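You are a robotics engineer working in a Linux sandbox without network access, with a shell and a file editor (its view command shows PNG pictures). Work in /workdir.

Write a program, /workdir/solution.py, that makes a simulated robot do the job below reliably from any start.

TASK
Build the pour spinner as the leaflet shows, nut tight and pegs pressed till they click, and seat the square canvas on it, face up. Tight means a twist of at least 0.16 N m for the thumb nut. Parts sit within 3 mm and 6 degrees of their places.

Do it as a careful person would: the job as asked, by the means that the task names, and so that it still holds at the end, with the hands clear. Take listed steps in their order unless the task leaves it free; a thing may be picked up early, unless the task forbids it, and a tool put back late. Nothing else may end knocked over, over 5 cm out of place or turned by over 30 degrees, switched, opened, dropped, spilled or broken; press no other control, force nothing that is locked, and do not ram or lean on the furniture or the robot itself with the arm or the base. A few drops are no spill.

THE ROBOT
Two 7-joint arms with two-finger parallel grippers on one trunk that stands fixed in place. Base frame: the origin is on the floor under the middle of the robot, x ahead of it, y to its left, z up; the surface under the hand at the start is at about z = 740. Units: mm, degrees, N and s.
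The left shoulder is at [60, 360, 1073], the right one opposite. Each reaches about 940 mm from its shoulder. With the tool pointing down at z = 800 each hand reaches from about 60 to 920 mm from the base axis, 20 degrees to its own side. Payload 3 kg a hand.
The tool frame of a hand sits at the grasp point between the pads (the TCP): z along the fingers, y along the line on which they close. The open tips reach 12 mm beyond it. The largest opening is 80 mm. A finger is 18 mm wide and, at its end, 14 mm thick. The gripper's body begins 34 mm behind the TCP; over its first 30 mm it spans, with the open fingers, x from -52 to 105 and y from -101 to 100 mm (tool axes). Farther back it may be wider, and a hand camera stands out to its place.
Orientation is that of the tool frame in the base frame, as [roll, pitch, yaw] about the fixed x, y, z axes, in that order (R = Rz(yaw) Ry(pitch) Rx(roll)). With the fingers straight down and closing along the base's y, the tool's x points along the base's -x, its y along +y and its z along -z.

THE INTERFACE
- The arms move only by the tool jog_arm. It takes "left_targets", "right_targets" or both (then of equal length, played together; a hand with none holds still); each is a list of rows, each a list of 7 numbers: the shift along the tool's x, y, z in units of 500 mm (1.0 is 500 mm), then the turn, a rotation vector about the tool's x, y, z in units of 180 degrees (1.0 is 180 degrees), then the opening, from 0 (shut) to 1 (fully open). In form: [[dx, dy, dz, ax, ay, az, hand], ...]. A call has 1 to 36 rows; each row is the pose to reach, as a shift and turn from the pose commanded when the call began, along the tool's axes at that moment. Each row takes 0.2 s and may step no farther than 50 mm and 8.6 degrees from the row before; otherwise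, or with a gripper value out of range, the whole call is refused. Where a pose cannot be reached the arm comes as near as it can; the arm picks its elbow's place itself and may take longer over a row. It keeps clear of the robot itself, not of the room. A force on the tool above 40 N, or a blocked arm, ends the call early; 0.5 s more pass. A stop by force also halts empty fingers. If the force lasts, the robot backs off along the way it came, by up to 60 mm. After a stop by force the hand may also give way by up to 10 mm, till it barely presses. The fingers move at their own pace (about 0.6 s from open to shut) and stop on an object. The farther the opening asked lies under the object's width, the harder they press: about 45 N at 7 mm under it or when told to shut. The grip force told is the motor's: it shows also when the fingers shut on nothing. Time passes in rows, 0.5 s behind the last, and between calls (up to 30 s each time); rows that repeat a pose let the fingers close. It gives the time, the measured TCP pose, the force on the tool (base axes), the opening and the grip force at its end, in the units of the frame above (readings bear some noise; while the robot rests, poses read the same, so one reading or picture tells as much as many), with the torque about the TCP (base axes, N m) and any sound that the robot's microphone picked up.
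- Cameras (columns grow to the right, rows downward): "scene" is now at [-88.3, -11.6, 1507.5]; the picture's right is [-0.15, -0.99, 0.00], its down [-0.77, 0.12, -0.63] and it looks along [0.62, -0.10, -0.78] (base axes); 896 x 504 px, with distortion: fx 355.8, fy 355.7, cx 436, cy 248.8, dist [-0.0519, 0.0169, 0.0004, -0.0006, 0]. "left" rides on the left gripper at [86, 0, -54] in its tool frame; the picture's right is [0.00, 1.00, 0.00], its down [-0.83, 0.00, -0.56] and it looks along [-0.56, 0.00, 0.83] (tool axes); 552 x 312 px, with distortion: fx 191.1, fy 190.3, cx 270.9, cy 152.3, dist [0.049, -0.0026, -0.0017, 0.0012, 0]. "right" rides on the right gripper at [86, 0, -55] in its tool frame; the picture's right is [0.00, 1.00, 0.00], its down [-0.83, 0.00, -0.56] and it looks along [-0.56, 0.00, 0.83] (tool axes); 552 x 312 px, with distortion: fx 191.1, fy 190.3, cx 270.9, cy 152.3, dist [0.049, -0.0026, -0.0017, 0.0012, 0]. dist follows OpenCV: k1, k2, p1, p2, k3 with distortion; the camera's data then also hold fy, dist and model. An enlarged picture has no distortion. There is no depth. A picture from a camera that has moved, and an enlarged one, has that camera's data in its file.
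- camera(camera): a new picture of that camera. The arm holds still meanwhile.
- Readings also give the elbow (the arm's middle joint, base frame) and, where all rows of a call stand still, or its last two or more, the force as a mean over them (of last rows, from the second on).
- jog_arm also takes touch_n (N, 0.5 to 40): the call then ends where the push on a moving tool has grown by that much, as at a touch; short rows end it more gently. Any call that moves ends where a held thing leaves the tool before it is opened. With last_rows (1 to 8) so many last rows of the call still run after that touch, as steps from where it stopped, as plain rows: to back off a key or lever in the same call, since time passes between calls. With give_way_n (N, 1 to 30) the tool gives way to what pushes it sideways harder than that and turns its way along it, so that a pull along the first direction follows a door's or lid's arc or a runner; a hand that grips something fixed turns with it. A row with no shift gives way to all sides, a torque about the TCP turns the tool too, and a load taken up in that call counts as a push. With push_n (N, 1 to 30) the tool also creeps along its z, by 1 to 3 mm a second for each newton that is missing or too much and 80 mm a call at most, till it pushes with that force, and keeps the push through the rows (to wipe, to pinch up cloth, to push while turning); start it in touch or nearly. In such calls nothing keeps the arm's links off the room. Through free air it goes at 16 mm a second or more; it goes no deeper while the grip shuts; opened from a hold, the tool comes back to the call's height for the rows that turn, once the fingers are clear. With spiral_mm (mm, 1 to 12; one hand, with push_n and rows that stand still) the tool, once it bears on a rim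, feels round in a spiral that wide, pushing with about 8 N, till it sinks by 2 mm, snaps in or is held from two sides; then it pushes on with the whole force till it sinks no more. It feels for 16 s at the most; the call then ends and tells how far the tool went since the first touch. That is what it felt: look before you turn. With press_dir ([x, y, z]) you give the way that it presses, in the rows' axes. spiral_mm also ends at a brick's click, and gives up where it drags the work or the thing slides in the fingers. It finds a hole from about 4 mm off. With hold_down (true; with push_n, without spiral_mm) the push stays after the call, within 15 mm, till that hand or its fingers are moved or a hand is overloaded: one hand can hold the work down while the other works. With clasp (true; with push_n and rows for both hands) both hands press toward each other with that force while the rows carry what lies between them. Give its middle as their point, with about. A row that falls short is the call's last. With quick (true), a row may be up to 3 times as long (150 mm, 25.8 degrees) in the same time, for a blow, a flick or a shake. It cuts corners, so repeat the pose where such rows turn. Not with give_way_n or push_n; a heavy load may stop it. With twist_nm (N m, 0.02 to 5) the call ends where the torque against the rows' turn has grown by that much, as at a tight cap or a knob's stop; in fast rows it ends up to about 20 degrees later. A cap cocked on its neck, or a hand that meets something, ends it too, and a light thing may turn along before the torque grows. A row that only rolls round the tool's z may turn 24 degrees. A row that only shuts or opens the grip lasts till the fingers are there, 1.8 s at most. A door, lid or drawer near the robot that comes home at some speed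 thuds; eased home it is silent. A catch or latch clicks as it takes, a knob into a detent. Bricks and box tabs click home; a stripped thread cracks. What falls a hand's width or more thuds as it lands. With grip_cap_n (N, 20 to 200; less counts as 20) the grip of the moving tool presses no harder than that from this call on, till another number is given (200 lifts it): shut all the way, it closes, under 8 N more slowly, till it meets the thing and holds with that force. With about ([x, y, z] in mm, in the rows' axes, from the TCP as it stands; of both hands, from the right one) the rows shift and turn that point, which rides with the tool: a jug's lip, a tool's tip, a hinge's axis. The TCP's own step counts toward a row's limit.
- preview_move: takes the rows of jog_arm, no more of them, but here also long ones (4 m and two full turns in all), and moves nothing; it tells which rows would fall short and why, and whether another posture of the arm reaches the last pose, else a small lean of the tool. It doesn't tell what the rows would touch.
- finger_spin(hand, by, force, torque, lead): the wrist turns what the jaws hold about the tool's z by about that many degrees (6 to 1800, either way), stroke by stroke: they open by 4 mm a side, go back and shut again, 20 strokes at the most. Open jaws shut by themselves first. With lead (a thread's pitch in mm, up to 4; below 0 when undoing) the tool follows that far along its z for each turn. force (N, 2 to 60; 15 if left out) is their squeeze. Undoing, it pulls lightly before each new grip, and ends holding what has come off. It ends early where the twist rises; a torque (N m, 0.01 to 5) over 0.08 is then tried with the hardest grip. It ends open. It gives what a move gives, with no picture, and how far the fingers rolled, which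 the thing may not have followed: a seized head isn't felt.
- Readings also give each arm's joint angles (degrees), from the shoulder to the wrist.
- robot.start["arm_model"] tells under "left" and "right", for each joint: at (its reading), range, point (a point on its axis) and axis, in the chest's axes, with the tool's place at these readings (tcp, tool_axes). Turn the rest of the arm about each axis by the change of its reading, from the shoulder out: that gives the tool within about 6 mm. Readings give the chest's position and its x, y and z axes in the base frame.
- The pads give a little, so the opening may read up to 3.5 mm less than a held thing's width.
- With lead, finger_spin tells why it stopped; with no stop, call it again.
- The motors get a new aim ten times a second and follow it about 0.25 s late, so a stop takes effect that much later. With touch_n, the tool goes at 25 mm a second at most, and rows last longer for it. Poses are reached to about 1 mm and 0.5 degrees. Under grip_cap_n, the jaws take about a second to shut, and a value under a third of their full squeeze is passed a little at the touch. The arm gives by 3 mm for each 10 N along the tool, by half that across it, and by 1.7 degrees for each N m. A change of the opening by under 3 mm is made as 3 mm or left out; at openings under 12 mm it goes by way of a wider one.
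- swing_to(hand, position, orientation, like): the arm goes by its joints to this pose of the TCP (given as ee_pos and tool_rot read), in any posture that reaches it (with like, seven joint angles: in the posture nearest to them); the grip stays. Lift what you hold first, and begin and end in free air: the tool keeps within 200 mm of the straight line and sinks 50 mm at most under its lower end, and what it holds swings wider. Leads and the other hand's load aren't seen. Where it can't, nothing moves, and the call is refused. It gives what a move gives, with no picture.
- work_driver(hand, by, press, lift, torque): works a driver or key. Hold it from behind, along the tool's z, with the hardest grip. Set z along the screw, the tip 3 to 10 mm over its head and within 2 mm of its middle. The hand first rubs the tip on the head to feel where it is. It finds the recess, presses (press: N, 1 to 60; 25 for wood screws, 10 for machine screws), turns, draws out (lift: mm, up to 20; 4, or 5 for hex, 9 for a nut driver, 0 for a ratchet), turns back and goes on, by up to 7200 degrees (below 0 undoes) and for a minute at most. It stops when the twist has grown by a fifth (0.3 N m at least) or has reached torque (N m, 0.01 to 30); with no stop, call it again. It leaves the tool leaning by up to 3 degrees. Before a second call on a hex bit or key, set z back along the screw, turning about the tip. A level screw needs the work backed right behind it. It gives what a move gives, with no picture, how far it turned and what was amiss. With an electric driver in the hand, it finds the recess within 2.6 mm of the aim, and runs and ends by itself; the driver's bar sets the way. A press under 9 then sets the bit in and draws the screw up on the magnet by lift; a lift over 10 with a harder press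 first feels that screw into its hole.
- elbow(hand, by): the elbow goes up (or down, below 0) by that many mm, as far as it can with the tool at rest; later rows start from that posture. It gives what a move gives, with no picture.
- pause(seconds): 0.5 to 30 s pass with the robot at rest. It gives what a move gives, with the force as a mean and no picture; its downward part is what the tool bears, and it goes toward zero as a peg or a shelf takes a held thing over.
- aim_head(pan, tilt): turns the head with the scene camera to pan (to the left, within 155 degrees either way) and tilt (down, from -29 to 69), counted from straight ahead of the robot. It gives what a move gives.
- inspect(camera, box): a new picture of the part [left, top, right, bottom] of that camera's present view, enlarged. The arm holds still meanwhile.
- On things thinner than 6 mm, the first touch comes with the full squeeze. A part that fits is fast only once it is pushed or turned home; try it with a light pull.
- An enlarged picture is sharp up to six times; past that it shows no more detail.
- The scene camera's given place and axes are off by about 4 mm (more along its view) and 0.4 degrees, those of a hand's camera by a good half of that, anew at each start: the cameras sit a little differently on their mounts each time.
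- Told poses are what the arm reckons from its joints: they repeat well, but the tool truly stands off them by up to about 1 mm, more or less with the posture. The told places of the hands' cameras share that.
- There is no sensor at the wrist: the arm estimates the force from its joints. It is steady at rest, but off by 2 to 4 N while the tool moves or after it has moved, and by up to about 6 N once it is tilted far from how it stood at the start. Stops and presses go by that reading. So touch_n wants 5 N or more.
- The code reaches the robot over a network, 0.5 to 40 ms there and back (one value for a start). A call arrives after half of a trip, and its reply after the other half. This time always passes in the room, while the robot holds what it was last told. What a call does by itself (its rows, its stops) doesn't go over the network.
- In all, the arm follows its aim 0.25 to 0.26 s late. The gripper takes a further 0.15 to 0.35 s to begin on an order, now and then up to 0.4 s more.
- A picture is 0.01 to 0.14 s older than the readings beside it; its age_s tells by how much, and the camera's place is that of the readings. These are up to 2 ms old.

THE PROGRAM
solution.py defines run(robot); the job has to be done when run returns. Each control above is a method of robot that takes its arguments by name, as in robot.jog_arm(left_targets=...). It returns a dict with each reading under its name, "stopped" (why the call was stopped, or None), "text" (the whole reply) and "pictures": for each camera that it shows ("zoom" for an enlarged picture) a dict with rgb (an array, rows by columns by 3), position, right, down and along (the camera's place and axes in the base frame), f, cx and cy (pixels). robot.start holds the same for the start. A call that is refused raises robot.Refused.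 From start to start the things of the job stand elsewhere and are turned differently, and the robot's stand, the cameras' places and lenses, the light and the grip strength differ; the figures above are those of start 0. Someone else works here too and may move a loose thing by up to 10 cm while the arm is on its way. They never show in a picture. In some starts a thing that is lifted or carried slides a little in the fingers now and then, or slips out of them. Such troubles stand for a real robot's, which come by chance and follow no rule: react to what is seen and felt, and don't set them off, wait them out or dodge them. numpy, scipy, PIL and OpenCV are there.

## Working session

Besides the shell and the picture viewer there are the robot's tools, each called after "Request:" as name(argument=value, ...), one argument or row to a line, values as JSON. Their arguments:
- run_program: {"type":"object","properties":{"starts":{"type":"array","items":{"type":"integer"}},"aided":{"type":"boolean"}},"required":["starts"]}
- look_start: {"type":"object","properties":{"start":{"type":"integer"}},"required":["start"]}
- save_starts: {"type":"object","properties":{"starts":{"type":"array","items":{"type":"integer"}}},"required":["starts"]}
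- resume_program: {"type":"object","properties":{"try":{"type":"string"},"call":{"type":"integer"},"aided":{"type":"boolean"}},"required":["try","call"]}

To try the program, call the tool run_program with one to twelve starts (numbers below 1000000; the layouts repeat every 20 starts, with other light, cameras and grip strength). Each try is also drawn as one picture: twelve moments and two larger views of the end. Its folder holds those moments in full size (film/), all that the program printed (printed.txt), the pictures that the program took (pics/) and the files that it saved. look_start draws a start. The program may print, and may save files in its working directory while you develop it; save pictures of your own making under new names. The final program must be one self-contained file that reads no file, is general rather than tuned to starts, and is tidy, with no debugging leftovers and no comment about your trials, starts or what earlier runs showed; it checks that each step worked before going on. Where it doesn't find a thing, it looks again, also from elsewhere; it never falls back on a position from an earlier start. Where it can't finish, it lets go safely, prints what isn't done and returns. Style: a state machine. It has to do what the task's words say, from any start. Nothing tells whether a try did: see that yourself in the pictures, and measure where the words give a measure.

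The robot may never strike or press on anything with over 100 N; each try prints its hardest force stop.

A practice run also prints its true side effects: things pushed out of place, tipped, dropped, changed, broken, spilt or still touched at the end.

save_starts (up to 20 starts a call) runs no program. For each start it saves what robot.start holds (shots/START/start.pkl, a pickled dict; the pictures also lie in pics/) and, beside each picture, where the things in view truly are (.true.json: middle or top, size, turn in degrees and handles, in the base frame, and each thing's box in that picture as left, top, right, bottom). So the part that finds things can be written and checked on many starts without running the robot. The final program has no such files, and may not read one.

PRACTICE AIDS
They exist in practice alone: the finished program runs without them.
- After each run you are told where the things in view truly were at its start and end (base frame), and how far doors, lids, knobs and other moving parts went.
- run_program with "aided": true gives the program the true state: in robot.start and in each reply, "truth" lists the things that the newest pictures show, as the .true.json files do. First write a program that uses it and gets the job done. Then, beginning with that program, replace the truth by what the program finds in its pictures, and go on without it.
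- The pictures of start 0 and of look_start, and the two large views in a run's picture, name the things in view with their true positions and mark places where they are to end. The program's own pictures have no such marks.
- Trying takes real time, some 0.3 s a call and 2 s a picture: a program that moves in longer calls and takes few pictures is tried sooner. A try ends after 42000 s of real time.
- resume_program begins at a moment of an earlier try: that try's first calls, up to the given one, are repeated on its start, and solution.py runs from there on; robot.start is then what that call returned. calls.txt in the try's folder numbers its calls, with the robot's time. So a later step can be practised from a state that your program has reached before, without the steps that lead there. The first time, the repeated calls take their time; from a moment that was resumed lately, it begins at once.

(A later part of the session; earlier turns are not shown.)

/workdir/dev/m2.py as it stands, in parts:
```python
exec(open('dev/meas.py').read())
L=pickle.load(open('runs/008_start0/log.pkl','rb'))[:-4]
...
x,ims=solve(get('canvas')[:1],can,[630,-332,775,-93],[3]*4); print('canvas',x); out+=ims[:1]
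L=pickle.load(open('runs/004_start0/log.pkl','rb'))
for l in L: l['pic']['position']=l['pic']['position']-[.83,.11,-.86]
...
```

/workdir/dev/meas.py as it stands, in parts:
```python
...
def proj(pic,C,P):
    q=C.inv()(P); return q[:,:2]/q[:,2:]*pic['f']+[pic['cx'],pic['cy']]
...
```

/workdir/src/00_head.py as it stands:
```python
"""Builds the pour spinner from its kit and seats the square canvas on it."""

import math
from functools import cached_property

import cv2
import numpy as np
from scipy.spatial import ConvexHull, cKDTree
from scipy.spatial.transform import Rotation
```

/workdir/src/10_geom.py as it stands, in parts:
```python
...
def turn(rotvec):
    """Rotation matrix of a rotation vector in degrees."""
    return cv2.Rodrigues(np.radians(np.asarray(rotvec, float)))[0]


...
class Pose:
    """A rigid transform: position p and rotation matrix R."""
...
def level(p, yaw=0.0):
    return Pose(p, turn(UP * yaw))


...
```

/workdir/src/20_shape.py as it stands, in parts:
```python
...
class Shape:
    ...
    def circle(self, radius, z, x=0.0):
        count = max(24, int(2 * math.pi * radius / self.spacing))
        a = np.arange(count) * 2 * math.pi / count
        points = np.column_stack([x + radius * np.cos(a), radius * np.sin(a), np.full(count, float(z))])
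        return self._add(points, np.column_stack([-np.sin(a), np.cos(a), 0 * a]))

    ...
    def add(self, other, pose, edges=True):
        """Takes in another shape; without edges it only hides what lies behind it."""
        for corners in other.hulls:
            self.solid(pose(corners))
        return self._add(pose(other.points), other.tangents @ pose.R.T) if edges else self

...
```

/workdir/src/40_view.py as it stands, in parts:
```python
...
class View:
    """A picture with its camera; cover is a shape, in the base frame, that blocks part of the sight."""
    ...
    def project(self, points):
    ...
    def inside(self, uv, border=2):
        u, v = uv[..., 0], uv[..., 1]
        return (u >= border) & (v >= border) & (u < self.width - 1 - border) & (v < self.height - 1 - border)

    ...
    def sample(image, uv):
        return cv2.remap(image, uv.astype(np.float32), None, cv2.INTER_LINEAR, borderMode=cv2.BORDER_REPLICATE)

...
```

Request:
run_program(
  starts=[0,1,3,4,5,6],
  aided=true,
)

```text
start 0: the program ran to its end; ended at 21 s after 18 calls; force stops 0; side effects: none; picture: runs/010_start0/film.png
truly, at the start (base frame, mm): thrust ring middle [392.0, 100.0, 746.0], turned 77.0 degrees; slotted hub middle [373.0, -226.0, 754.0], turned 141.0 degrees; blue spinner arm middle [567.0, 65.0, 753.0], turned -1.0 degrees; orange spinner arm middle [630.0, 115.0, 753.0], turned 3.0 degrees; square canvas middle [630.0, -332.0, 783.0], turned -93.0 degrees; thumb nut middle [488.0, -221.0, 747.0], turned -94.0 degrees; canvas peg middle [662.0, 168.0, 752.0], turned 112.0 degrees; canvas peg middle [356.0, -45.0, 752.0], turned 66.0 degrees; canvas peg middle [722.0, -133.0, 752.0], turned -120.0 degrees; canvas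 peg middle [461.0, -343.0, 752.0], turned 35.0 degrees; long whisk middle [635.0, 233.0, 841.0], turned -90.0 degrees; canvas rest middle [630.0, -332.0, 757.0], turned -93.0 degrees; red-tipped battery middle [635.0, 285.0, 771.0], turned -90.0 degrees; whisk holder middle [635.0, 280.0, 814.0], turned -90.0 degrees; battery cap middle [510.0, 235.0, 752.0], turned -90.0 degrees; red-tipped battery middle [635.0, 330.0, 771.0], turned -90.0 degrees
truly, at the end (base frame, mm): thrust ring middle [392.0, 100.0, 746.0], turned 77.0 degrees; slotted hub middle [373.0, -226.0, 754.0], turned 141.0 degrees; blue spinner arm middle [567.0, 65.0, 753.0], turned -1.0 degrees; orange spinner arm middle [630.0, 115.0, 753.0], turned 3.0 degrees; square canvas middle [630.0, -332.0, 783.0], turned -93.0 degrees; thumb nut middle [488.0, -221.0, 747.0], turned -94.0 degrees; canvas peg middle [662.0, 168.0, 752.0], turned 112.0 degrees; canvas peg middle [356.0, -45.0, 752.0], turned 66.0 degrees; canvas peg middle [722.0, -133.0, 752.0], turned -120.0 degrees; canvas peg middle [461.0, -343.0, 752.0], turned 35.0 degrees; spinner base middle [610.0, -90.0, 780.0], turned -90.0 degrees; spinner leaflet middle [863.0, -39.0, 873.0], turned -92.0 degrees; mixer arm middle [485.0, 634.0, 750.0], turned -90.0 degrees; canvas rest middle [630.0, -332.0, 757.0], turned -93.0 degrees; long whisk middle [635.0, 233.0, 841.0], turned -90.0 degrees; green mixing beaker middle [510.0, 320.0, 779.0], turned -90.0 degrees
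go [ 350  500 1080] err [-0.4 -0.7 -0.4] [-0.2 -0.2 -0.1] None F [-0.1, -1.1, 0.4] w 80.1 0.1
go [ 350 -520 1080] err [-0.8  0.4 -0.9] [ 0.2 -0.2  0. ] None F [-0.3, 0.4, -1.2] w 80.1 0.1
BASE [610. -94.   0.] 0.5724837
go [ 490.  236. 1060.] err [-0.5  0.8  0.9] [-0.1  0.1 -0.1] None F [-0.3, -1.5, 0.1] w 80.1 0.1
go [ 670.  166. 1060.] err [ 0.9 -0.6 -0.5] [ 0.  -0.2  0. ] None F [-1.4, 0.6, 1.4] w 80.1 0.0
go [ 350  500 1080] err [-0.1 -0.1  1.2] [-0.1  0.  -0.3] None F [-1.3, -0.1, 1.7] w 80.1 0.0
go [ 550. -344. 1060.] err [0.5 0.5 0.4] [-0.3  0.   0. ] None F [-0.9, -0.4, -1.1] w 80.1 0.1
go [ 610.  -94. 1060.] err [-0.3 -0.1  1.5] [-0.   0.1  0. ] None F [0.4, -0.9, 0.3] w 80.1 0.0

start 1: the program ran to its end; ended at 21 s after 18 calls; force stops 0; side effects: none; picture: runs/010_start1/film.png
truly, at the start (base frame, mm): thrust ring middle [426.0, -182.0, 746.0], turned -27.0 degrees; slotted hub middle [499.0, -421.0, 754.0], turned -130.0 degrees; blue spinner arm middle [608.0, 2.0, 753.0], turned 3.0 degrees; orange spinner arm middle [568.0, 77.0, 753.0], turned 4.0 degrees; square canvas middle [646.0, -412.0, 783.0], turned -89.0 degrees; thumb nut middle [393.0, -326.0, 747.0], turned 157.0 degrees; canvas peg middle [444.0, -33.0, 752.0], turned 119.0 degrees; canvas peg middle [350.0, 16.0, 752.0], turned 69.0 degrees; canvas peg middle [617.0, -282.0, 752.0], turned 164.0 degrees; canvas peg middle [495.0, -264.0, 752.0], turned -27.0 degrees; canvas rest middle [646.0, -412.0, 757.0], turned -89.0 degrees; long whisk middle [635.0, 183.0, 841.0], turned -90.0 degrees; battery cap middle [510.0, 185.0, 752.0], turned -90.0 degrees; spinner base middle [610.0, -140.0, 780.0], turned -90.0 degrees; green mixing beaker middle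 [510.0, 270.0, 779.0], turned -90.0 degrees; whisk holder middle [635.0, 230.0, 814.0], turned -90.0 degrees
truly, at the end (base frame, mm): thrust ring middle [426.0, -182.0, 746.0], turned -27.0 degrees; slotted hub middle [499.0, -421.0, 754.0], turned -130.0 degrees; blue spinner arm middle [608.0, 2.0, 753.0], turned 3.0 degrees; orange spinner arm middle [568.0, 77.0, 753.0], turned 4.0 degrees; square canvas middle [646.0, -412.0, 783.0], turned -89.0 degrees; thumb nut middle [393.0, -326.0, 747.0], turned 157.0 degrees; canvas peg middle [444.0, -33.0, 752.0], turned 119.0 degrees; canvas peg middle [350.0, 16.0, 752.0], turned 69.0 degrees; canvas peg middle [617.0, -282.0, 752.0], turned 164.0 degrees; canvas peg middle [495.0, -264.0, 752.0], turned -27.0 degrees; long whisk middle [635.0, 183.0, 841.0], turned -90.0 degrees; spinner leaflet middle [868.0, -161.0, 873.0], turned -86.0 degrees; spinner base middle [610.0, -140.0, 780.0], turned -90.0 degrees; mixer arm middle [485.0, 584.0, 750.0], turned -90.0 degrees; whisk holder middle [635.0, 230.0, 814.0], turned -90.0 degrees; red-tipped battery middle [635.0, 235.0, 771.0], turned -90.0 degrees
go [ 350  500 1080] err [ 0.2  0.1 -0.7] [-0.2  0.  -0. ] None F [-1.8, 1.0, -0.3] w 80.0 0.0
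go [ 350 -520 1080] err [ 0.2  0.1 -0.5] [ 0.1 -0.3  0. ] None F [-1.9, 0.6, -0.1] w 80.0 0.2
BASE [828. 330.   0.] 0.5540769
go [ 708.  660. 1060.] err [-4.2 -3.1 -0.1] [ 0.1 -0.4 -0.2] None F [-1.7, -1.6, -0.3] w 80.0 0.1
go [ 888.  590. 1060.] err [-184.7   66.7   -0.8] [-0.2 -0.3 59.4] None F [-1.2, -1.2, -0.8] w 80.0 0.1
go [ 350  500 1080] err [ 1.2 -0.3  0.9] [ 0.1  0.2 -0. ] None F [-2.0, 1.1, -0.2] w 80.0 0.0
go [ 768.   80. 1060.] err [ -72.2 -102.7    2.2] [ 0.  -3.3  0.1] None F [-0.5, -0.8, 0.0] w 80.0 0.1
go [ 828.  330. 1060.] err [-132.  -351.6    2.6] [  0.7  -3.4 -19.9] None F [-0.5, -1.5, 0.0] w 80.0 0.1

start 3: the program ran to its end; ended at 21 s after 18 calls; force stops 0; side effects: none; picture: runs/010_start3/film.png
truly, at the start (base frame, mm): thrust ring middle [725.0, -84.0, 746.0], turned -39.0 degrees; slotted hub middle [412.0, -371.0, 754.0], turned 147.0 degrees; blue spinner arm middle [597.0, -10.0, 753.0], turned 11.0 degrees; orange spinner arm middle [701.0, 78.0, 753.0], turned -165.0 degrees; square canvas middle [606.0, -396.0, 783.0], turned -69.0 degrees; thumb nut middle [448.0, -39.0, 747.0], turned -128.0 degrees; canvas peg middle [527.0, 84.0, 752.0], turned 8.0 degrees; canvas peg middle [432.0, 81.0, 752.0], turned -125.0 degrees; canvas peg middle [484.0, -135.0, 752.0], turned 180.0 degrees; canvas peg middle [498.0, -201.0, 752.0], turned -71.0 degrees; long whisk middle [635.0, 183.0, 841.0], turned -90.0 degrees; red-tipped battery middle [635.0, 235.0, 771.0], turned -90.0 degrees; whisk holder middle [635.0, 230.0, 814.0], turned -90.0 degrees; red-tipped battery middle [635.0, 280.0, 771.0], turned -90.0 degrees; green mixing beaker middle [510.0, 270.0, 779.0], turned -90.0 degrees; battery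 cap middle [510.0, 185.0, 752.0], turned -90.0 degrees
truly, at the end (base frame, mm): thrust ring middle [725.0, -84.0, 746.0], turned -39.0 degrees; slotted hub middle [412.0, -371.0, 754.0], turned 147.0 degrees; blue spinner arm middle [597.0, -10.0, 753.0], turned 11.0 degrees; orange spinner arm middle [701.0, 78.0, 753.0], turned -165.0 degrees; square canvas middle [606.0, -396.0, 783.0], turned -69.0 degrees; thumb nut middle [448.0, -39.0, 747.0], turned -128.0 degrees; canvas peg middle [527.0, 84.0, 752.0], turned 8.0 degrees; canvas peg middle [432.0, 81.0, 752.0], turned -125.0 degrees; canvas peg middle [484.0, -135.0, 752.0], turned 180.0 degrees; canvas peg middle [498.0, -201.0, 752.0], turned -71.0 degrees; long whisk middle [635.0, 183.0, 841.0], turned -90.0 degrees; spinner base middle [610.0, -140.0, 780.0], turned -90.0 degrees; spinner leaflet middle [883.0, -233.0, 873.0], turned -90.0 degrees; mixer arm middle [485.0, 584.0, 750.0], turned -90.0 degrees; whisk holder middle [635.0, 230.0, 814.0], turned -90.0 degrees; red-tipped battery middle [635.0, 235.0, 771.0], turned -90.0 degrees
go [ 350  500 1080] err [ 0.  -0.3 -0.4] [-0.3 -0.2  0.1] None F [0.3, -0.5, 0.5] w 80.0 0.1
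go [ 350 -520 1080] err [-0.7  0.5 -0.8] [ 0.2 -0.1  0.1] None F [0.1, -0.2, 0.6] w 80.0 0.0
BASE [828. 322.   0.] 0.74984807
go [ 708.  652. 1060.] err [-2.7 -2.5  0.9] [ 0.1 -0.4 -0.2] None F [0.0, 0.0, 1.7] w 80.0 0.0
go [ 888.  582. 1060.] err [-180.7   66.6   -0.2] [-0.1 -0.4 58.8] None F [-0.3, 1.0, 0.8] w 80.0 0.1
go [ 350  500 1080] err [-0.2 -1.2  0.3] [0.3 0.  0.4] None F [-0.4, -0.8, -0.2] w 80.0 0.0
go [ 768.   72. 1060.] err [-70.1 -98.8   2.7] [-0.1 -3.3  0. ] None F [-1.0, 0.1, 1.2] w 80.0 0.0
go [ 828.  322. 1060.] err [-131.1 -347.8    3. ] [  0.5  -3.4 -20. ] None F [-2.1, -0.3, 1.1] w 80.0 0.0

start 4: the program ran to its end; ended at 24 s after 18 calls; force stops 0; side effects: none; picture: runs/010_start4/film.png
truly, at the start (base frame, mm): thrust ring middle [442.0, 115.0, 746.0], turned 33.0 degrees; slotted hub middle [359.0, -206.0, 754.0], turned -105.0 degrees; blue spinner arm middle [632.0, 27.0, 753.0], turned -5.0 degrees; orange spinner arm middle [622.0, 101.0, 753.0], turned -2.0 degrees; square canvas middle [686.0, -299.0, 783.0], turned -95.0 degrees; thumb nut middle [716.0, 155.0, 747.0], turned 29.0 degrees; canvas peg middle [539.0, -130.0, 752.0], turned -29.0 degrees; canvas peg middle [413.0, -64.0, 752.0], turned -69.0 degrees; canvas peg middle [555.0, -220.0, 752.0], turned 72.0 degrees; canvas peg middle [521.0, -49.0, 752.0], turned -16.0 degrees; long whisk middle [685.0, 233.0, 841.0], turned -90.0 degrees; battery cap middle [560.0, 235.0, 752.0], turned -90.0 degrees; canvas rest middle [686.0, -299.0, 757.0], turned -95.0 degrees; green mixing beaker middle [560.0, 320.0, 779.0], turned -90.0 degrees; whisk holder middle [685.0, 280.0, 814.0], turned -90.0 degrees; red-tipped battery middle [685.0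, 285.0, 771.0], turned -90.0 degrees
truly, at the end (base frame, mm): thrust ring middle [442.0, 115.0, 746.0], turned 33.0 degrees; slotted hub middle [359.0, -206.0, 754.0], turned -105.0 degrees; blue spinner arm middle [632.0, 27.0, 753.0], turned -5.0 degrees; orange spinner arm middle [622.0, 101.0, 753.0], turned -2.0 degrees; square canvas middle [686.0, -299.0, 783.0], turned -95.0 degrees; thumb nut middle [716.0, 155.0, 747.0], turned 29.0 degrees; canvas peg middle [539.0, -130.0, 752.0], turned -29.0 degrees; canvas peg middle [413.0, -64.0, 752.0], turned -69.0 degrees; canvas peg middle [555.0, -220.0, 752.0], turned 72.0 degrees; canvas peg middle [521.0, -49.0, 752.0], turned -16.0 degrees; spinner base middle [660.0, -90.0, 780.0], turned -90.0 degrees; spinner leaflet middle [913.0, -64.0, 873.0], turned -92.0 degrees; canvas rest middle [686.0, -299.0, 757.0], turned -95.0 degrees; long whisk middle [685.0, 233.0, 841.0], turned -90.0 degrees; mixer arm middle [535.0, 634.0, 750.0], turned -90.0 degrees; green mixing beaker middle [560.0, 320.0, 779.0], turned -90.0 degrees
go [ 350  500 1080] err [ 0.   0.  -0.5] [-0.1 -0.1 -0.1] None F [1.1, 0.5, -0.9] w 79.9 0.0
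go [ 350 -520 1080] err [ 0.8 -0.4  0.2] [ 0.  -0.1 -0. ] None F [2.7, -0.9, -1.4] w 79.9 0.2
BASE [668. -90.   0.] 0.49844664
go [ 548.  240. 1060.] err [0.4 0.7 0.8] [-0.1 -0.2  0. ] None F [-0.6, -0.4, 0.3] w 79.9 0.0
go [ 728.  170. 1060.] err [ 0.4  0.3 -1.6] [ 0.   0.6 -0.3] None F [1.6, 0.2, 1.8] w 79.9 0.0
go [ 350  500 1080] err [ 1.2 -1.4 -2.1] [ 0.  -0.3  0. ] None F [0.8, 0.2, 0.4] w 79.9 0.0
go [ 608. -340. 1060.] err [-1.4 -2.5  0.1] [-0.  -0.2 -0.1] None F [-1.4, 0.0, -0.8] w 79.9 0.1
go [ 668.  -90. 1060.] err [1.  1.6 0.1] [-0.1 -0.  -0.1] None F [0.0, -2.7, 1.0] w 79.9 0.1

start 5: the program ran to its end; ended at 23 s after 18 calls; force stops 0; side effects: none; picture: runs/010_start5/film.png
truly, at the start (base frame, mm): thrust ring middle [513.0, 107.0, 746.0], turned -169.0 degrees; slotted hub middle [436.0, -265.0, 754.0], turned -165.0 degrees; blue spinner arm middle [686.0, 3.0, 753.0], turned -3.0 degrees; orange spinner arm middle [740.0, 90.0, 753.0], turned 2.0 degrees; square canvas middle [712.0, -378.0, 783.0], turned -120.0 degrees; thumb nut middle [594.0, 78.0, 747.0], turned 9.0 degrees; canvas peg middle [498.0, -124.0, 752.0], turned 50.0 degrees; canvas peg middle [522.0, -208.0, 752.0], turned 88.0 degrees; canvas peg middle [490.0, -54.0, 752.0], turned 15.0 degrees; canvas peg middle [551.0, -81.0, 752.0], turned -4.0 degrees; long whisk middle [735.0, 183.0, 841.0], turned -90.0 degrees; green mixing beaker middle [610.0, 270.0, 779.0], turned -90.0 degrees; battery cap middle [610.0, 185.0, 752.0], turned -90.0 degrees; canvas rest middle [712.0, -378.0, 757.0], turned -120.0 degrees; red-tipped battery middle [735.0, 235.0, 771.0], turned -90.0 degrees; whisk holder middle [735.0, 230.0, 814.0], turned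 -90.0 degrees
truly, at the end (base frame, mm): thrust ring middle [513.0, 107.0, 746.0], turned -169.0 degrees; slotted hub middle [436.0, -265.0, 754.0], turned -165.0 degrees; blue spinner arm middle [686.0, 3.0, 753.0], turned -3.0 degrees; orange spinner arm middle [740.0, 90.0, 753.0], turned 2.0 degrees; square canvas middle [712.0, -378.0, 783.0], turned -120.0 degrees; thumb nut middle [594.0, 78.0, 747.0], turned 9.0 degrees; canvas peg middle [498.0, -124.0, 752.0], turned 50.0 degrees; canvas peg middle [522.0, -208.0, 752.0], turned 88.0 degrees; canvas peg middle [490.0, -54.0, 752.0], turned 15.0 degrees; canvas peg middle [551.0, -81.0, 752.0], turned -4.0 degrees; mixer arm middle [585.0, 584.0, 750.0], turned -90.0 degrees
go [ 350  500 1080] err [-0.3 -0.9 -1. ] [-0.2 -0.2 -0.1] None F [-0.1, -0.2, -0.5] w 80.0 0.0
go [ 350 -520 1080] err [ 1.3  0.5 -0.3] [-0.  0. -0.] None F [0.1, -1.4, -0.9] w 80.0 0.0
BASE [ 250. -360.    0.] 0.55856824
go [ 130.  -30. 1060.] err [-0.7 -0.2  0.6] [0.1 0.  0.1] None F [0.2, 0.8, -3.0] w 80.0 0.0
go [ 310. -100. 1060.] err [ 0.4 -0.4 -0.6] [ 0.6  0.2 -0.3] None F [-1.6, -0.9, -2.1] w 80.0 0.0
go [ 350  500 1080] err [ 0.1 -0.4 -2.8] [-0.3 -0.2  0.1] None F [-1.1, -0.1, -0.9] w 80.0 0.1
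go [ 190. -610. 1060.] err [-0.3 -0.7  0.5] [ 0.2 -0.1  0. ] None F [0.3, 0.2, -0.4] w 80.0 0.0
go [ 250. -360. 1060.] err [-0.6  0.1 -1. ] [-0.3 -0.   0.2] None F [0.1, -0.5, -0.4] w 80.0 0.0

start 6: the program ran to its end; ended at 21 s after 18 calls; force stops 0; side effects: none; picture: runs/010_start6/film.png
truly, at the start (base frame, mm): thrust ring middle [491.0, 193.0, 746.0], turned 173.0 degrees; slotted hub middle [478.0, -109.0, 754.0], turned 28.0 degrees; blue spinner arm middle [621.0, 106.0, 753.0], turned 6.0 degrees; orange spinner arm middle [344.0, -21.0, 753.0], turned 64.0 degrees; square canvas middle [590.0, -284.0, 783.0], turned -89.0 degrees; thumb nut middle [737.0, -23.0, 747.0], turned 27.0 degrees; canvas peg middle [448.0, 104.0, 752.0], turned 17.0 degrees; canvas peg middle [605.0, 180.0, 752.0], turned -99.0 degrees; canvas peg middle [602.0, 57.0, 752.0], turned 180.0 degrees; canvas peg middle [453.0, -312.0, 752.0], turned 132.0 degrees; canvas rest middle [590.0, -284.0, 757.0], turned -89.0 degrees; long whisk middle [635.0, 283.0, 841.0], turned -90.0 degrees; spinner base middle [610.0, -40.0, 780.0], turned -90.0 degrees; battery cap middle [510.0, 285.0, 752.0], turned -90.0 degrees; green mixing beaker middle [510.0, 370.0, 779.0], turned -90.0 degrees; red-tipped battery middle [635.0, 335.0, 771.0], turned -90.0 degrees
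truly, at the end (base frame, mm): thrust ring middle [491.0, 193.0, 746.0], turned 173.0 degrees; slotted hub middle [478.0, -109.0, 754.0], turned 28.0 degrees; blue spinner arm middle [621.0, 106.0, 753.0], turned 6.0 degrees; orange spinner arm middle [344.0, -21.0, 753.0], turned 64.0 degrees; square canvas middle [590.0, -284.0, 783.0], turned -89.0 degrees; thumb nut middle [737.0, -23.0, 747.0], turned 27.0 degrees; canvas peg middle [448.0, 104.0, 752.0], turned 17.0 degrees; canvas peg middle [605.0, 180.0, 752.0], turned -99.0 degrees; canvas peg middle [602.0, 57.0, 752.0], turned 180.0 degrees; canvas peg middle [453.0, -312.0, 752.0], turned 132.0 degrees; spinner base middle [610.0, -40.0, 780.0], turned -90.0 degrees; spinner leaflet middle [880.0, -58.0, 873.0], turned -89.0 degrees; green mixing beaker middle [510.0, 370.0, 779.0], turned -90.0 degrees; long whisk middle [635.0, 283.0, 841.0], turned -90.0 degrees; canvas rest middle [590.0, -284.0, 757.0], turned -89.0 degrees; mixer arm middle [485.0, 684.0, 750.0], turned -90.0 degrees
go [ 350  500 1080] err [-0.2  0.   0.3] [-0.3 -0.1 -0.1] None F [-1.7, -0.2, -1.0] w 80.1 0.0
go [ 350 -520 1080] err [-0.2  0.2 -0.8] [ 0.3 -0.2  0. ] None F [-0.8, 0.1, 0.6] w 80.1 0.0
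BASE [600. -40.   0.] 0.51338285
go [ 480.  290. 1060.] err [-0.6  1.7  0.9] [ 0.1 -0.2 -0. ] None F [-0.3, -0.7, 0.8] w 80.1 0.1
go [ 660.  220. 1060.] err [ 0.6 -1.4 -0.8] [-0.1 -0.1  0.1] None F [-1.9, -1.7, 0.6] w 80.1 0.1
go [ 350  500 1080] err [1.  0.9 0.1] [-0.1  0.  -0.2] None F [-1.4, -1.7, 0.1] w 80.1 0.1
go [ 540. -290. 1060.] err [-1.   1.   0.2] [-0.3  0.2  0.3] None F [1.4, -0.6, -2.0] w 80.1 0.0
go [ 600.  -40. 1060.] err [0.6 0.7 0.8] [ 0.1  0.  -0.2] None F [0.6, -0.8, -0.8] w 80.1 0.0
```

```bash
cd /workdir; cat > dev/base.py <<'EOF'
import glob, pickle, json, sys, time
for _f in sorted(glob.glob('/workdir/src/*.py')): exec(compile(open(_f).read(),_f,'exec'))
np.set_printoptions(precision=2,suppress=True,linewidth=170)
def truth(s):
    seen={}
    for f in glob.glob(f'/workdir/shots/{s%20}/pics/*.true.json'):
        for t in json.load(open(f))['things']: seen[(t['name'],tuple(t['centre']))]=t
    return list(seen.values())
def grid(ims,cols,f='/workdir/pics/m.png'):
    h=max(i.shape[0] for i in ims); w=max(i.shape[1] for i in ims)
    ims=[cv2.copyMakeBorder(np.ascontiguousarray(i if i.ndim==3 else np.dstack([i]*3)).astype(np.uint8),0,h-i.shape[0],0,w-i.shape[1],0) for i in ims]
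    while len(ims)%cols: ims.append(ims[0]*0)
    cv2.imwrite(f,np.vstack([np.hstack(ims[i:i+cols]) for i in range(0,len(ims),cols)])[...,::-1])
EOF
cat > dev/t1.py <<'EOF'
exec(open('dev/base.py').read())
ims=[]
for s in (0,1,3,4,5,6):
    L=pickle.load(open(f'runs/010_start{s}/log.pkl','rb'))
    X,Y=np.meshgrid(np.arange(950,250,-2.),np.arange(450,-650,-2.),indexing='ij'); P=np.dstack([X,Y,X*0+750])
    for l in L:
        if l['tag']!='scene' and s in(1,3,5): continue
        v=View(l['pic']); uv=v.project(P); t=v.sample(v.tint,uv); ok=v.inside(uv)&(X>330)&(X<700)&(Y>-450)&(Y<250)
        m=np.median(t[ok],0); txt=f"{s} {l['tag']:9} {m} mad {np.median(np.abs(t[ok]-m),0)}"
        if l['tag']=='scene' or l is L[-1]:
            done=set()
            for th in truth(s):
                off={'thrust ring':(12,0,6),'slotted hub':(13,0,2),'blue spinner arm':(40,0,3),'orange spinner arm':(40,0,3),'thumb nut':(0,0,7),'canvas peg':(0,0,0),'square canvas':(0,0,8),'battery cap':(0,0,12),'whisk holder':(-25,15,-44),'green mixing beaker':(0,-28,0)}.get(th['name'])
                if off and th['name'] not in done:
                    done.add(th['name']); q=v.project(level(th['centre'],th['yaw'])([[off]]))
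                    if v.inside(q).all(): txt+=f"\n      {th['name'][:9]} {v.sample(v.tint,q)[0,0]-m}" if s in(1,4,6) else ''
        print(txt.replace('\n      ',' | '))
        if l['tag']=='scene' and s in (1,3,5) or (s==4 and l in L[-1:]) :
            d=np.hypot(t[...,0]-m[0],(t[...,1]-m[1])*.6)
            ims+=[v.sample(v.rgb,uv),np.clip(128+(t[...,0]-m[0])*600,0,255),np.clip(d*1200,0,255)]
grid(ims,3)
EOF
sed -i 's/(s==4 and l in L\[-1:\])/(s==4 and l is L[-1])/' dev/t1.py; python3 dev/t1.py | sed 's/  */ /g'
```

```text
0 scene [ 0.13 -0.15 4.77] mad [0.01 0.01 0.1 ]
0 scenezoom [ 0.13 -0.15 4.78] mad [0.01 0.01 0.1 ]
0 left [ 0.13 -0.21 4.69] mad [0.01 0.01 0.11]
0 left [ 0.13 -0.21 4.73] mad [0.01 0.01 0.11]
0 right [ 0.11 -0.12 4.78] mad [0.01 0.01 0.1 ]
0 right [ 0.11 -0.12 4.93] mad [0.01 0.01 0.11]
1 scene [ 0.13 -0.14 5.03] mad [0.01 0.01 0.1 ] | thrust ri [-0.11 0.11 0.43] | slotted h [-0.14 -0.03 -0.31] | blue spin [-0.13 -1.08 -0.29] | orange sp [-0.04 1.25 -0.1 ] | square ca [-0.12 0.09 0.34] | thumb nut [ 0.23 1.29 -0.61] | canvas pe [-0.68 1.18 -0.35] | battery c [-0.08 -0.25 -0.07] | green mix [ 0.42 -0.33 0.16] | whisk hol [-0.06 0.28 -0.08]
3 scene [ 0.14 -0.04 4.63] mad [0.01 0.01 0.1 ]
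4 scene [ 0.13 -0.16 4.8 ] mad [0. 0.01 0.09] | thrust ri [-0.1 0.09 -0.4 ] | slotted h [-0.15 -0.05 -0.12] | blue spin [-0.14 -1.14 -0.35] | orange sp [-0.04 1.33 -0.19] | square ca [-0.13 0.09 0.39] | thumb nut [ 0.21 0.94 -0.69] | canvas pe [-0.56 0.97 -0.85] | battery c [-0.07 -0.31 -0.37] | green mix [ 0.31 -0.22 -0.07] | whisk hol [-0.08 0.58 -0.14]
4 scenezoom [ 0.13 -0.16 4.81] mad [0. 0.01 0.09]
4 left [ 0.13 -0.23 4.87] mad [0.01 0.01 0.12]
4 left [ 0.12 -0.23 4.9 ] mad [0.01 0.01 0.09]
4 right [ 0.12 -0.18 4.85] mad [0.01 0.01 0.1 ]
4 right [ 0.12 -0.18 4.85] mad [0.01 0.01 0.12] | thrust ri [-0.11 0.1 0.45] | blue spin [-0.18 -0.88 -0.24] | orange sp [-0.1 1.1 -0.1] | square ca [-0.12 0.08 0.29] | thumb nut [ 0.23 1.29 -0.32] | canvas pe [-0.62 1.08 -0.47] | battery c [-0.08 -0.24 -0.13] | green mix [ 0.27 -0.14 -0.06] | whisk hol [-0.11 0.01 -0.19]
5 scene [ 0.11 -0.1 4.59] mad [0. 0.01 0.09]
6 scene [ 0.13 -0.1 4.62] mad [0.01 0.02 0.13] | thrust ri [-0.12 0.09 0.49] | slotted h [-0.13 -0.06 -0.23] | blue spin [-0.12 -1.17 -0.3 ] | orange sp [-0.04 1.27 -0.1 ] | square ca [-0.12 0.07 0.39] | thumb nut [ 0.12 0.97 -0.22] | canvas pe [-0.74 1.24 -0.4 ] | battery c [-0.1 -0.23 -0.13] | green mix [ 0.39 -0.35 0.22]
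6 scenezoom [ 0.13 -0.1 4.64] mad [0.01 0.02 0.13]
6 left [ 0.13 -0.13 4.51] mad [0.01 0.02 0.13]
6 left [ 0.12 -0.13 4.61] mad [0.02 0.02 0.16]
6 right [ 0.13 -0.17 4.88] mad [0.01 0.02 0.14]
6 right [ 0.13 -0.18 4.88] mad [0.02 0.02 0.15] | thrust ri [-0.11 0.1 0.48] | slotted h [-0.13 -0.04 -0.25] | blue spin [-0.15 -0.99 -0.27] | orange sp [-0.09 1.08 -0.06] | square ca [-0.11 0.07 0.29] | thumb nut [ 0.24 1.27 -0.37] | canvas pe [-0.66 1.17 -0.67] | battery c [-0.08 -0.24 -0.2 ] | green mix [ 0.24 -0.17 0.03]
```

View /workdir/pics/m.png

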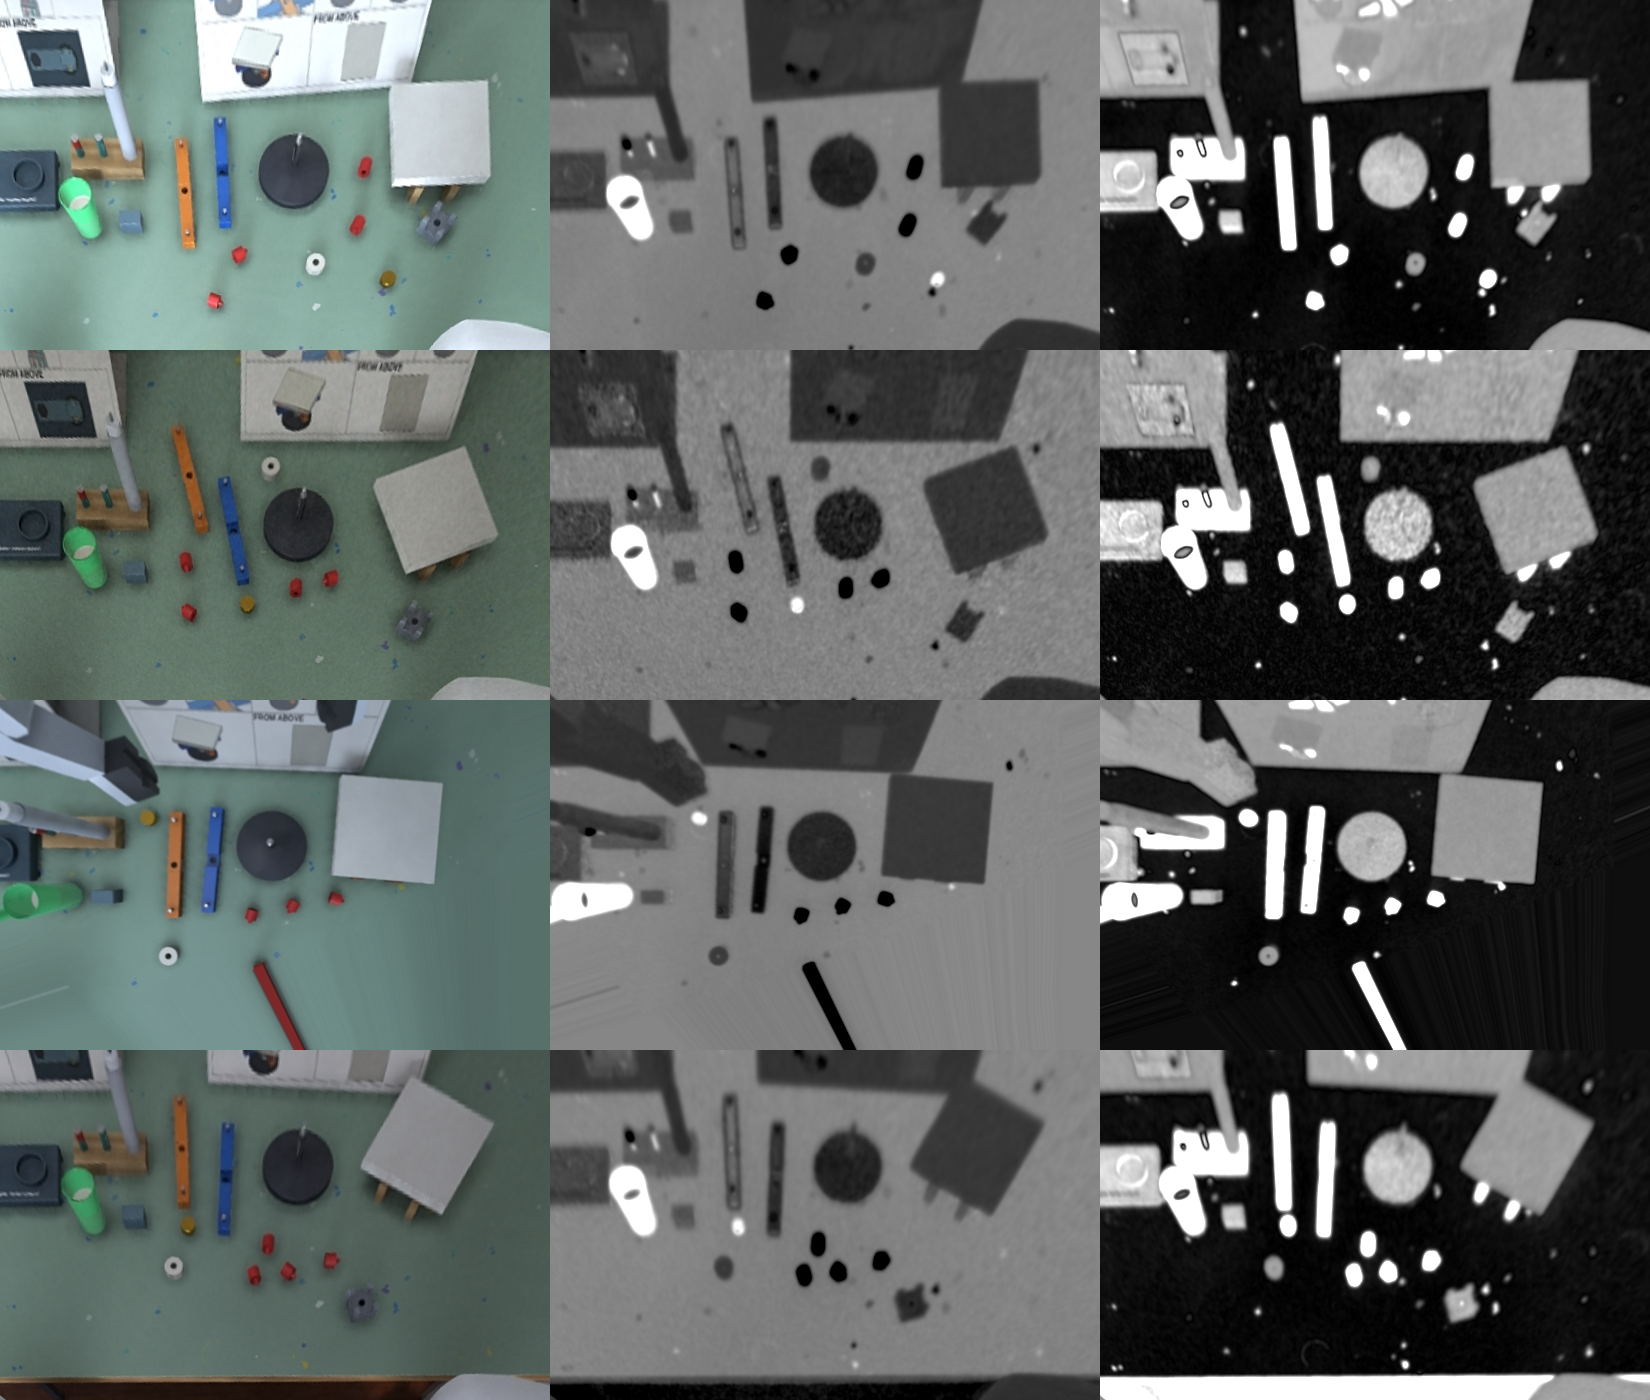

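```bash
cd /workdir; cat > dev/m3.py <<'EOF'
exec(open('dev/meas.py').read())
L=[l for l in pickle.load(open('runs/004_start0/log.pkl','rb')) if l['tag']=='fingers']
D=np.array([0.05,1.08,-3.9,.2,-.2,.14]); R0=np.array([[0,1,0],[-.8267,0,-.5626],[-.5626,0,.8267]]).T
C=Pose([85.6,0,-54.56],R0)@Pose(D[:3],turn(D[3:])); print(C.p)
out=[]
for l in L[:2]:
  for side in (-1,1):
    w=l['read']['right_width']/2
    u,v=np.meshgrid(np.arange(-4,28,1/12),np.arange(16,-36,-1/12)); P=np.dstack([u*0+8.75,side*(w+u),v])
    im=cv2.remap(l['pic']['rgb'][...,::-1].copy(),proj(l['pic'],C,P.reshape(-1,3)).reshape(*u.shape,2).astype(np.float32),None,cv2.INTER_CUBIC)
    im=(255*(im/255.)**.6).astype(np.uint8)
    for a in range(0,28,5):
        for b in range(-35,16,5): cv2.circle(im,((a+4)*12,(16-b)*12),1,(0,0,255),-1); cv2.putText(im,str(b),(0,(16-b)*12),0,.4,(0,0,255))
    out.append(im)
cv2.imwrite('pics/m.png',np.hstack(out))
EOF
python3 dev/m3.py
```

```text
[ 86.9    0.05 -58.39]
```

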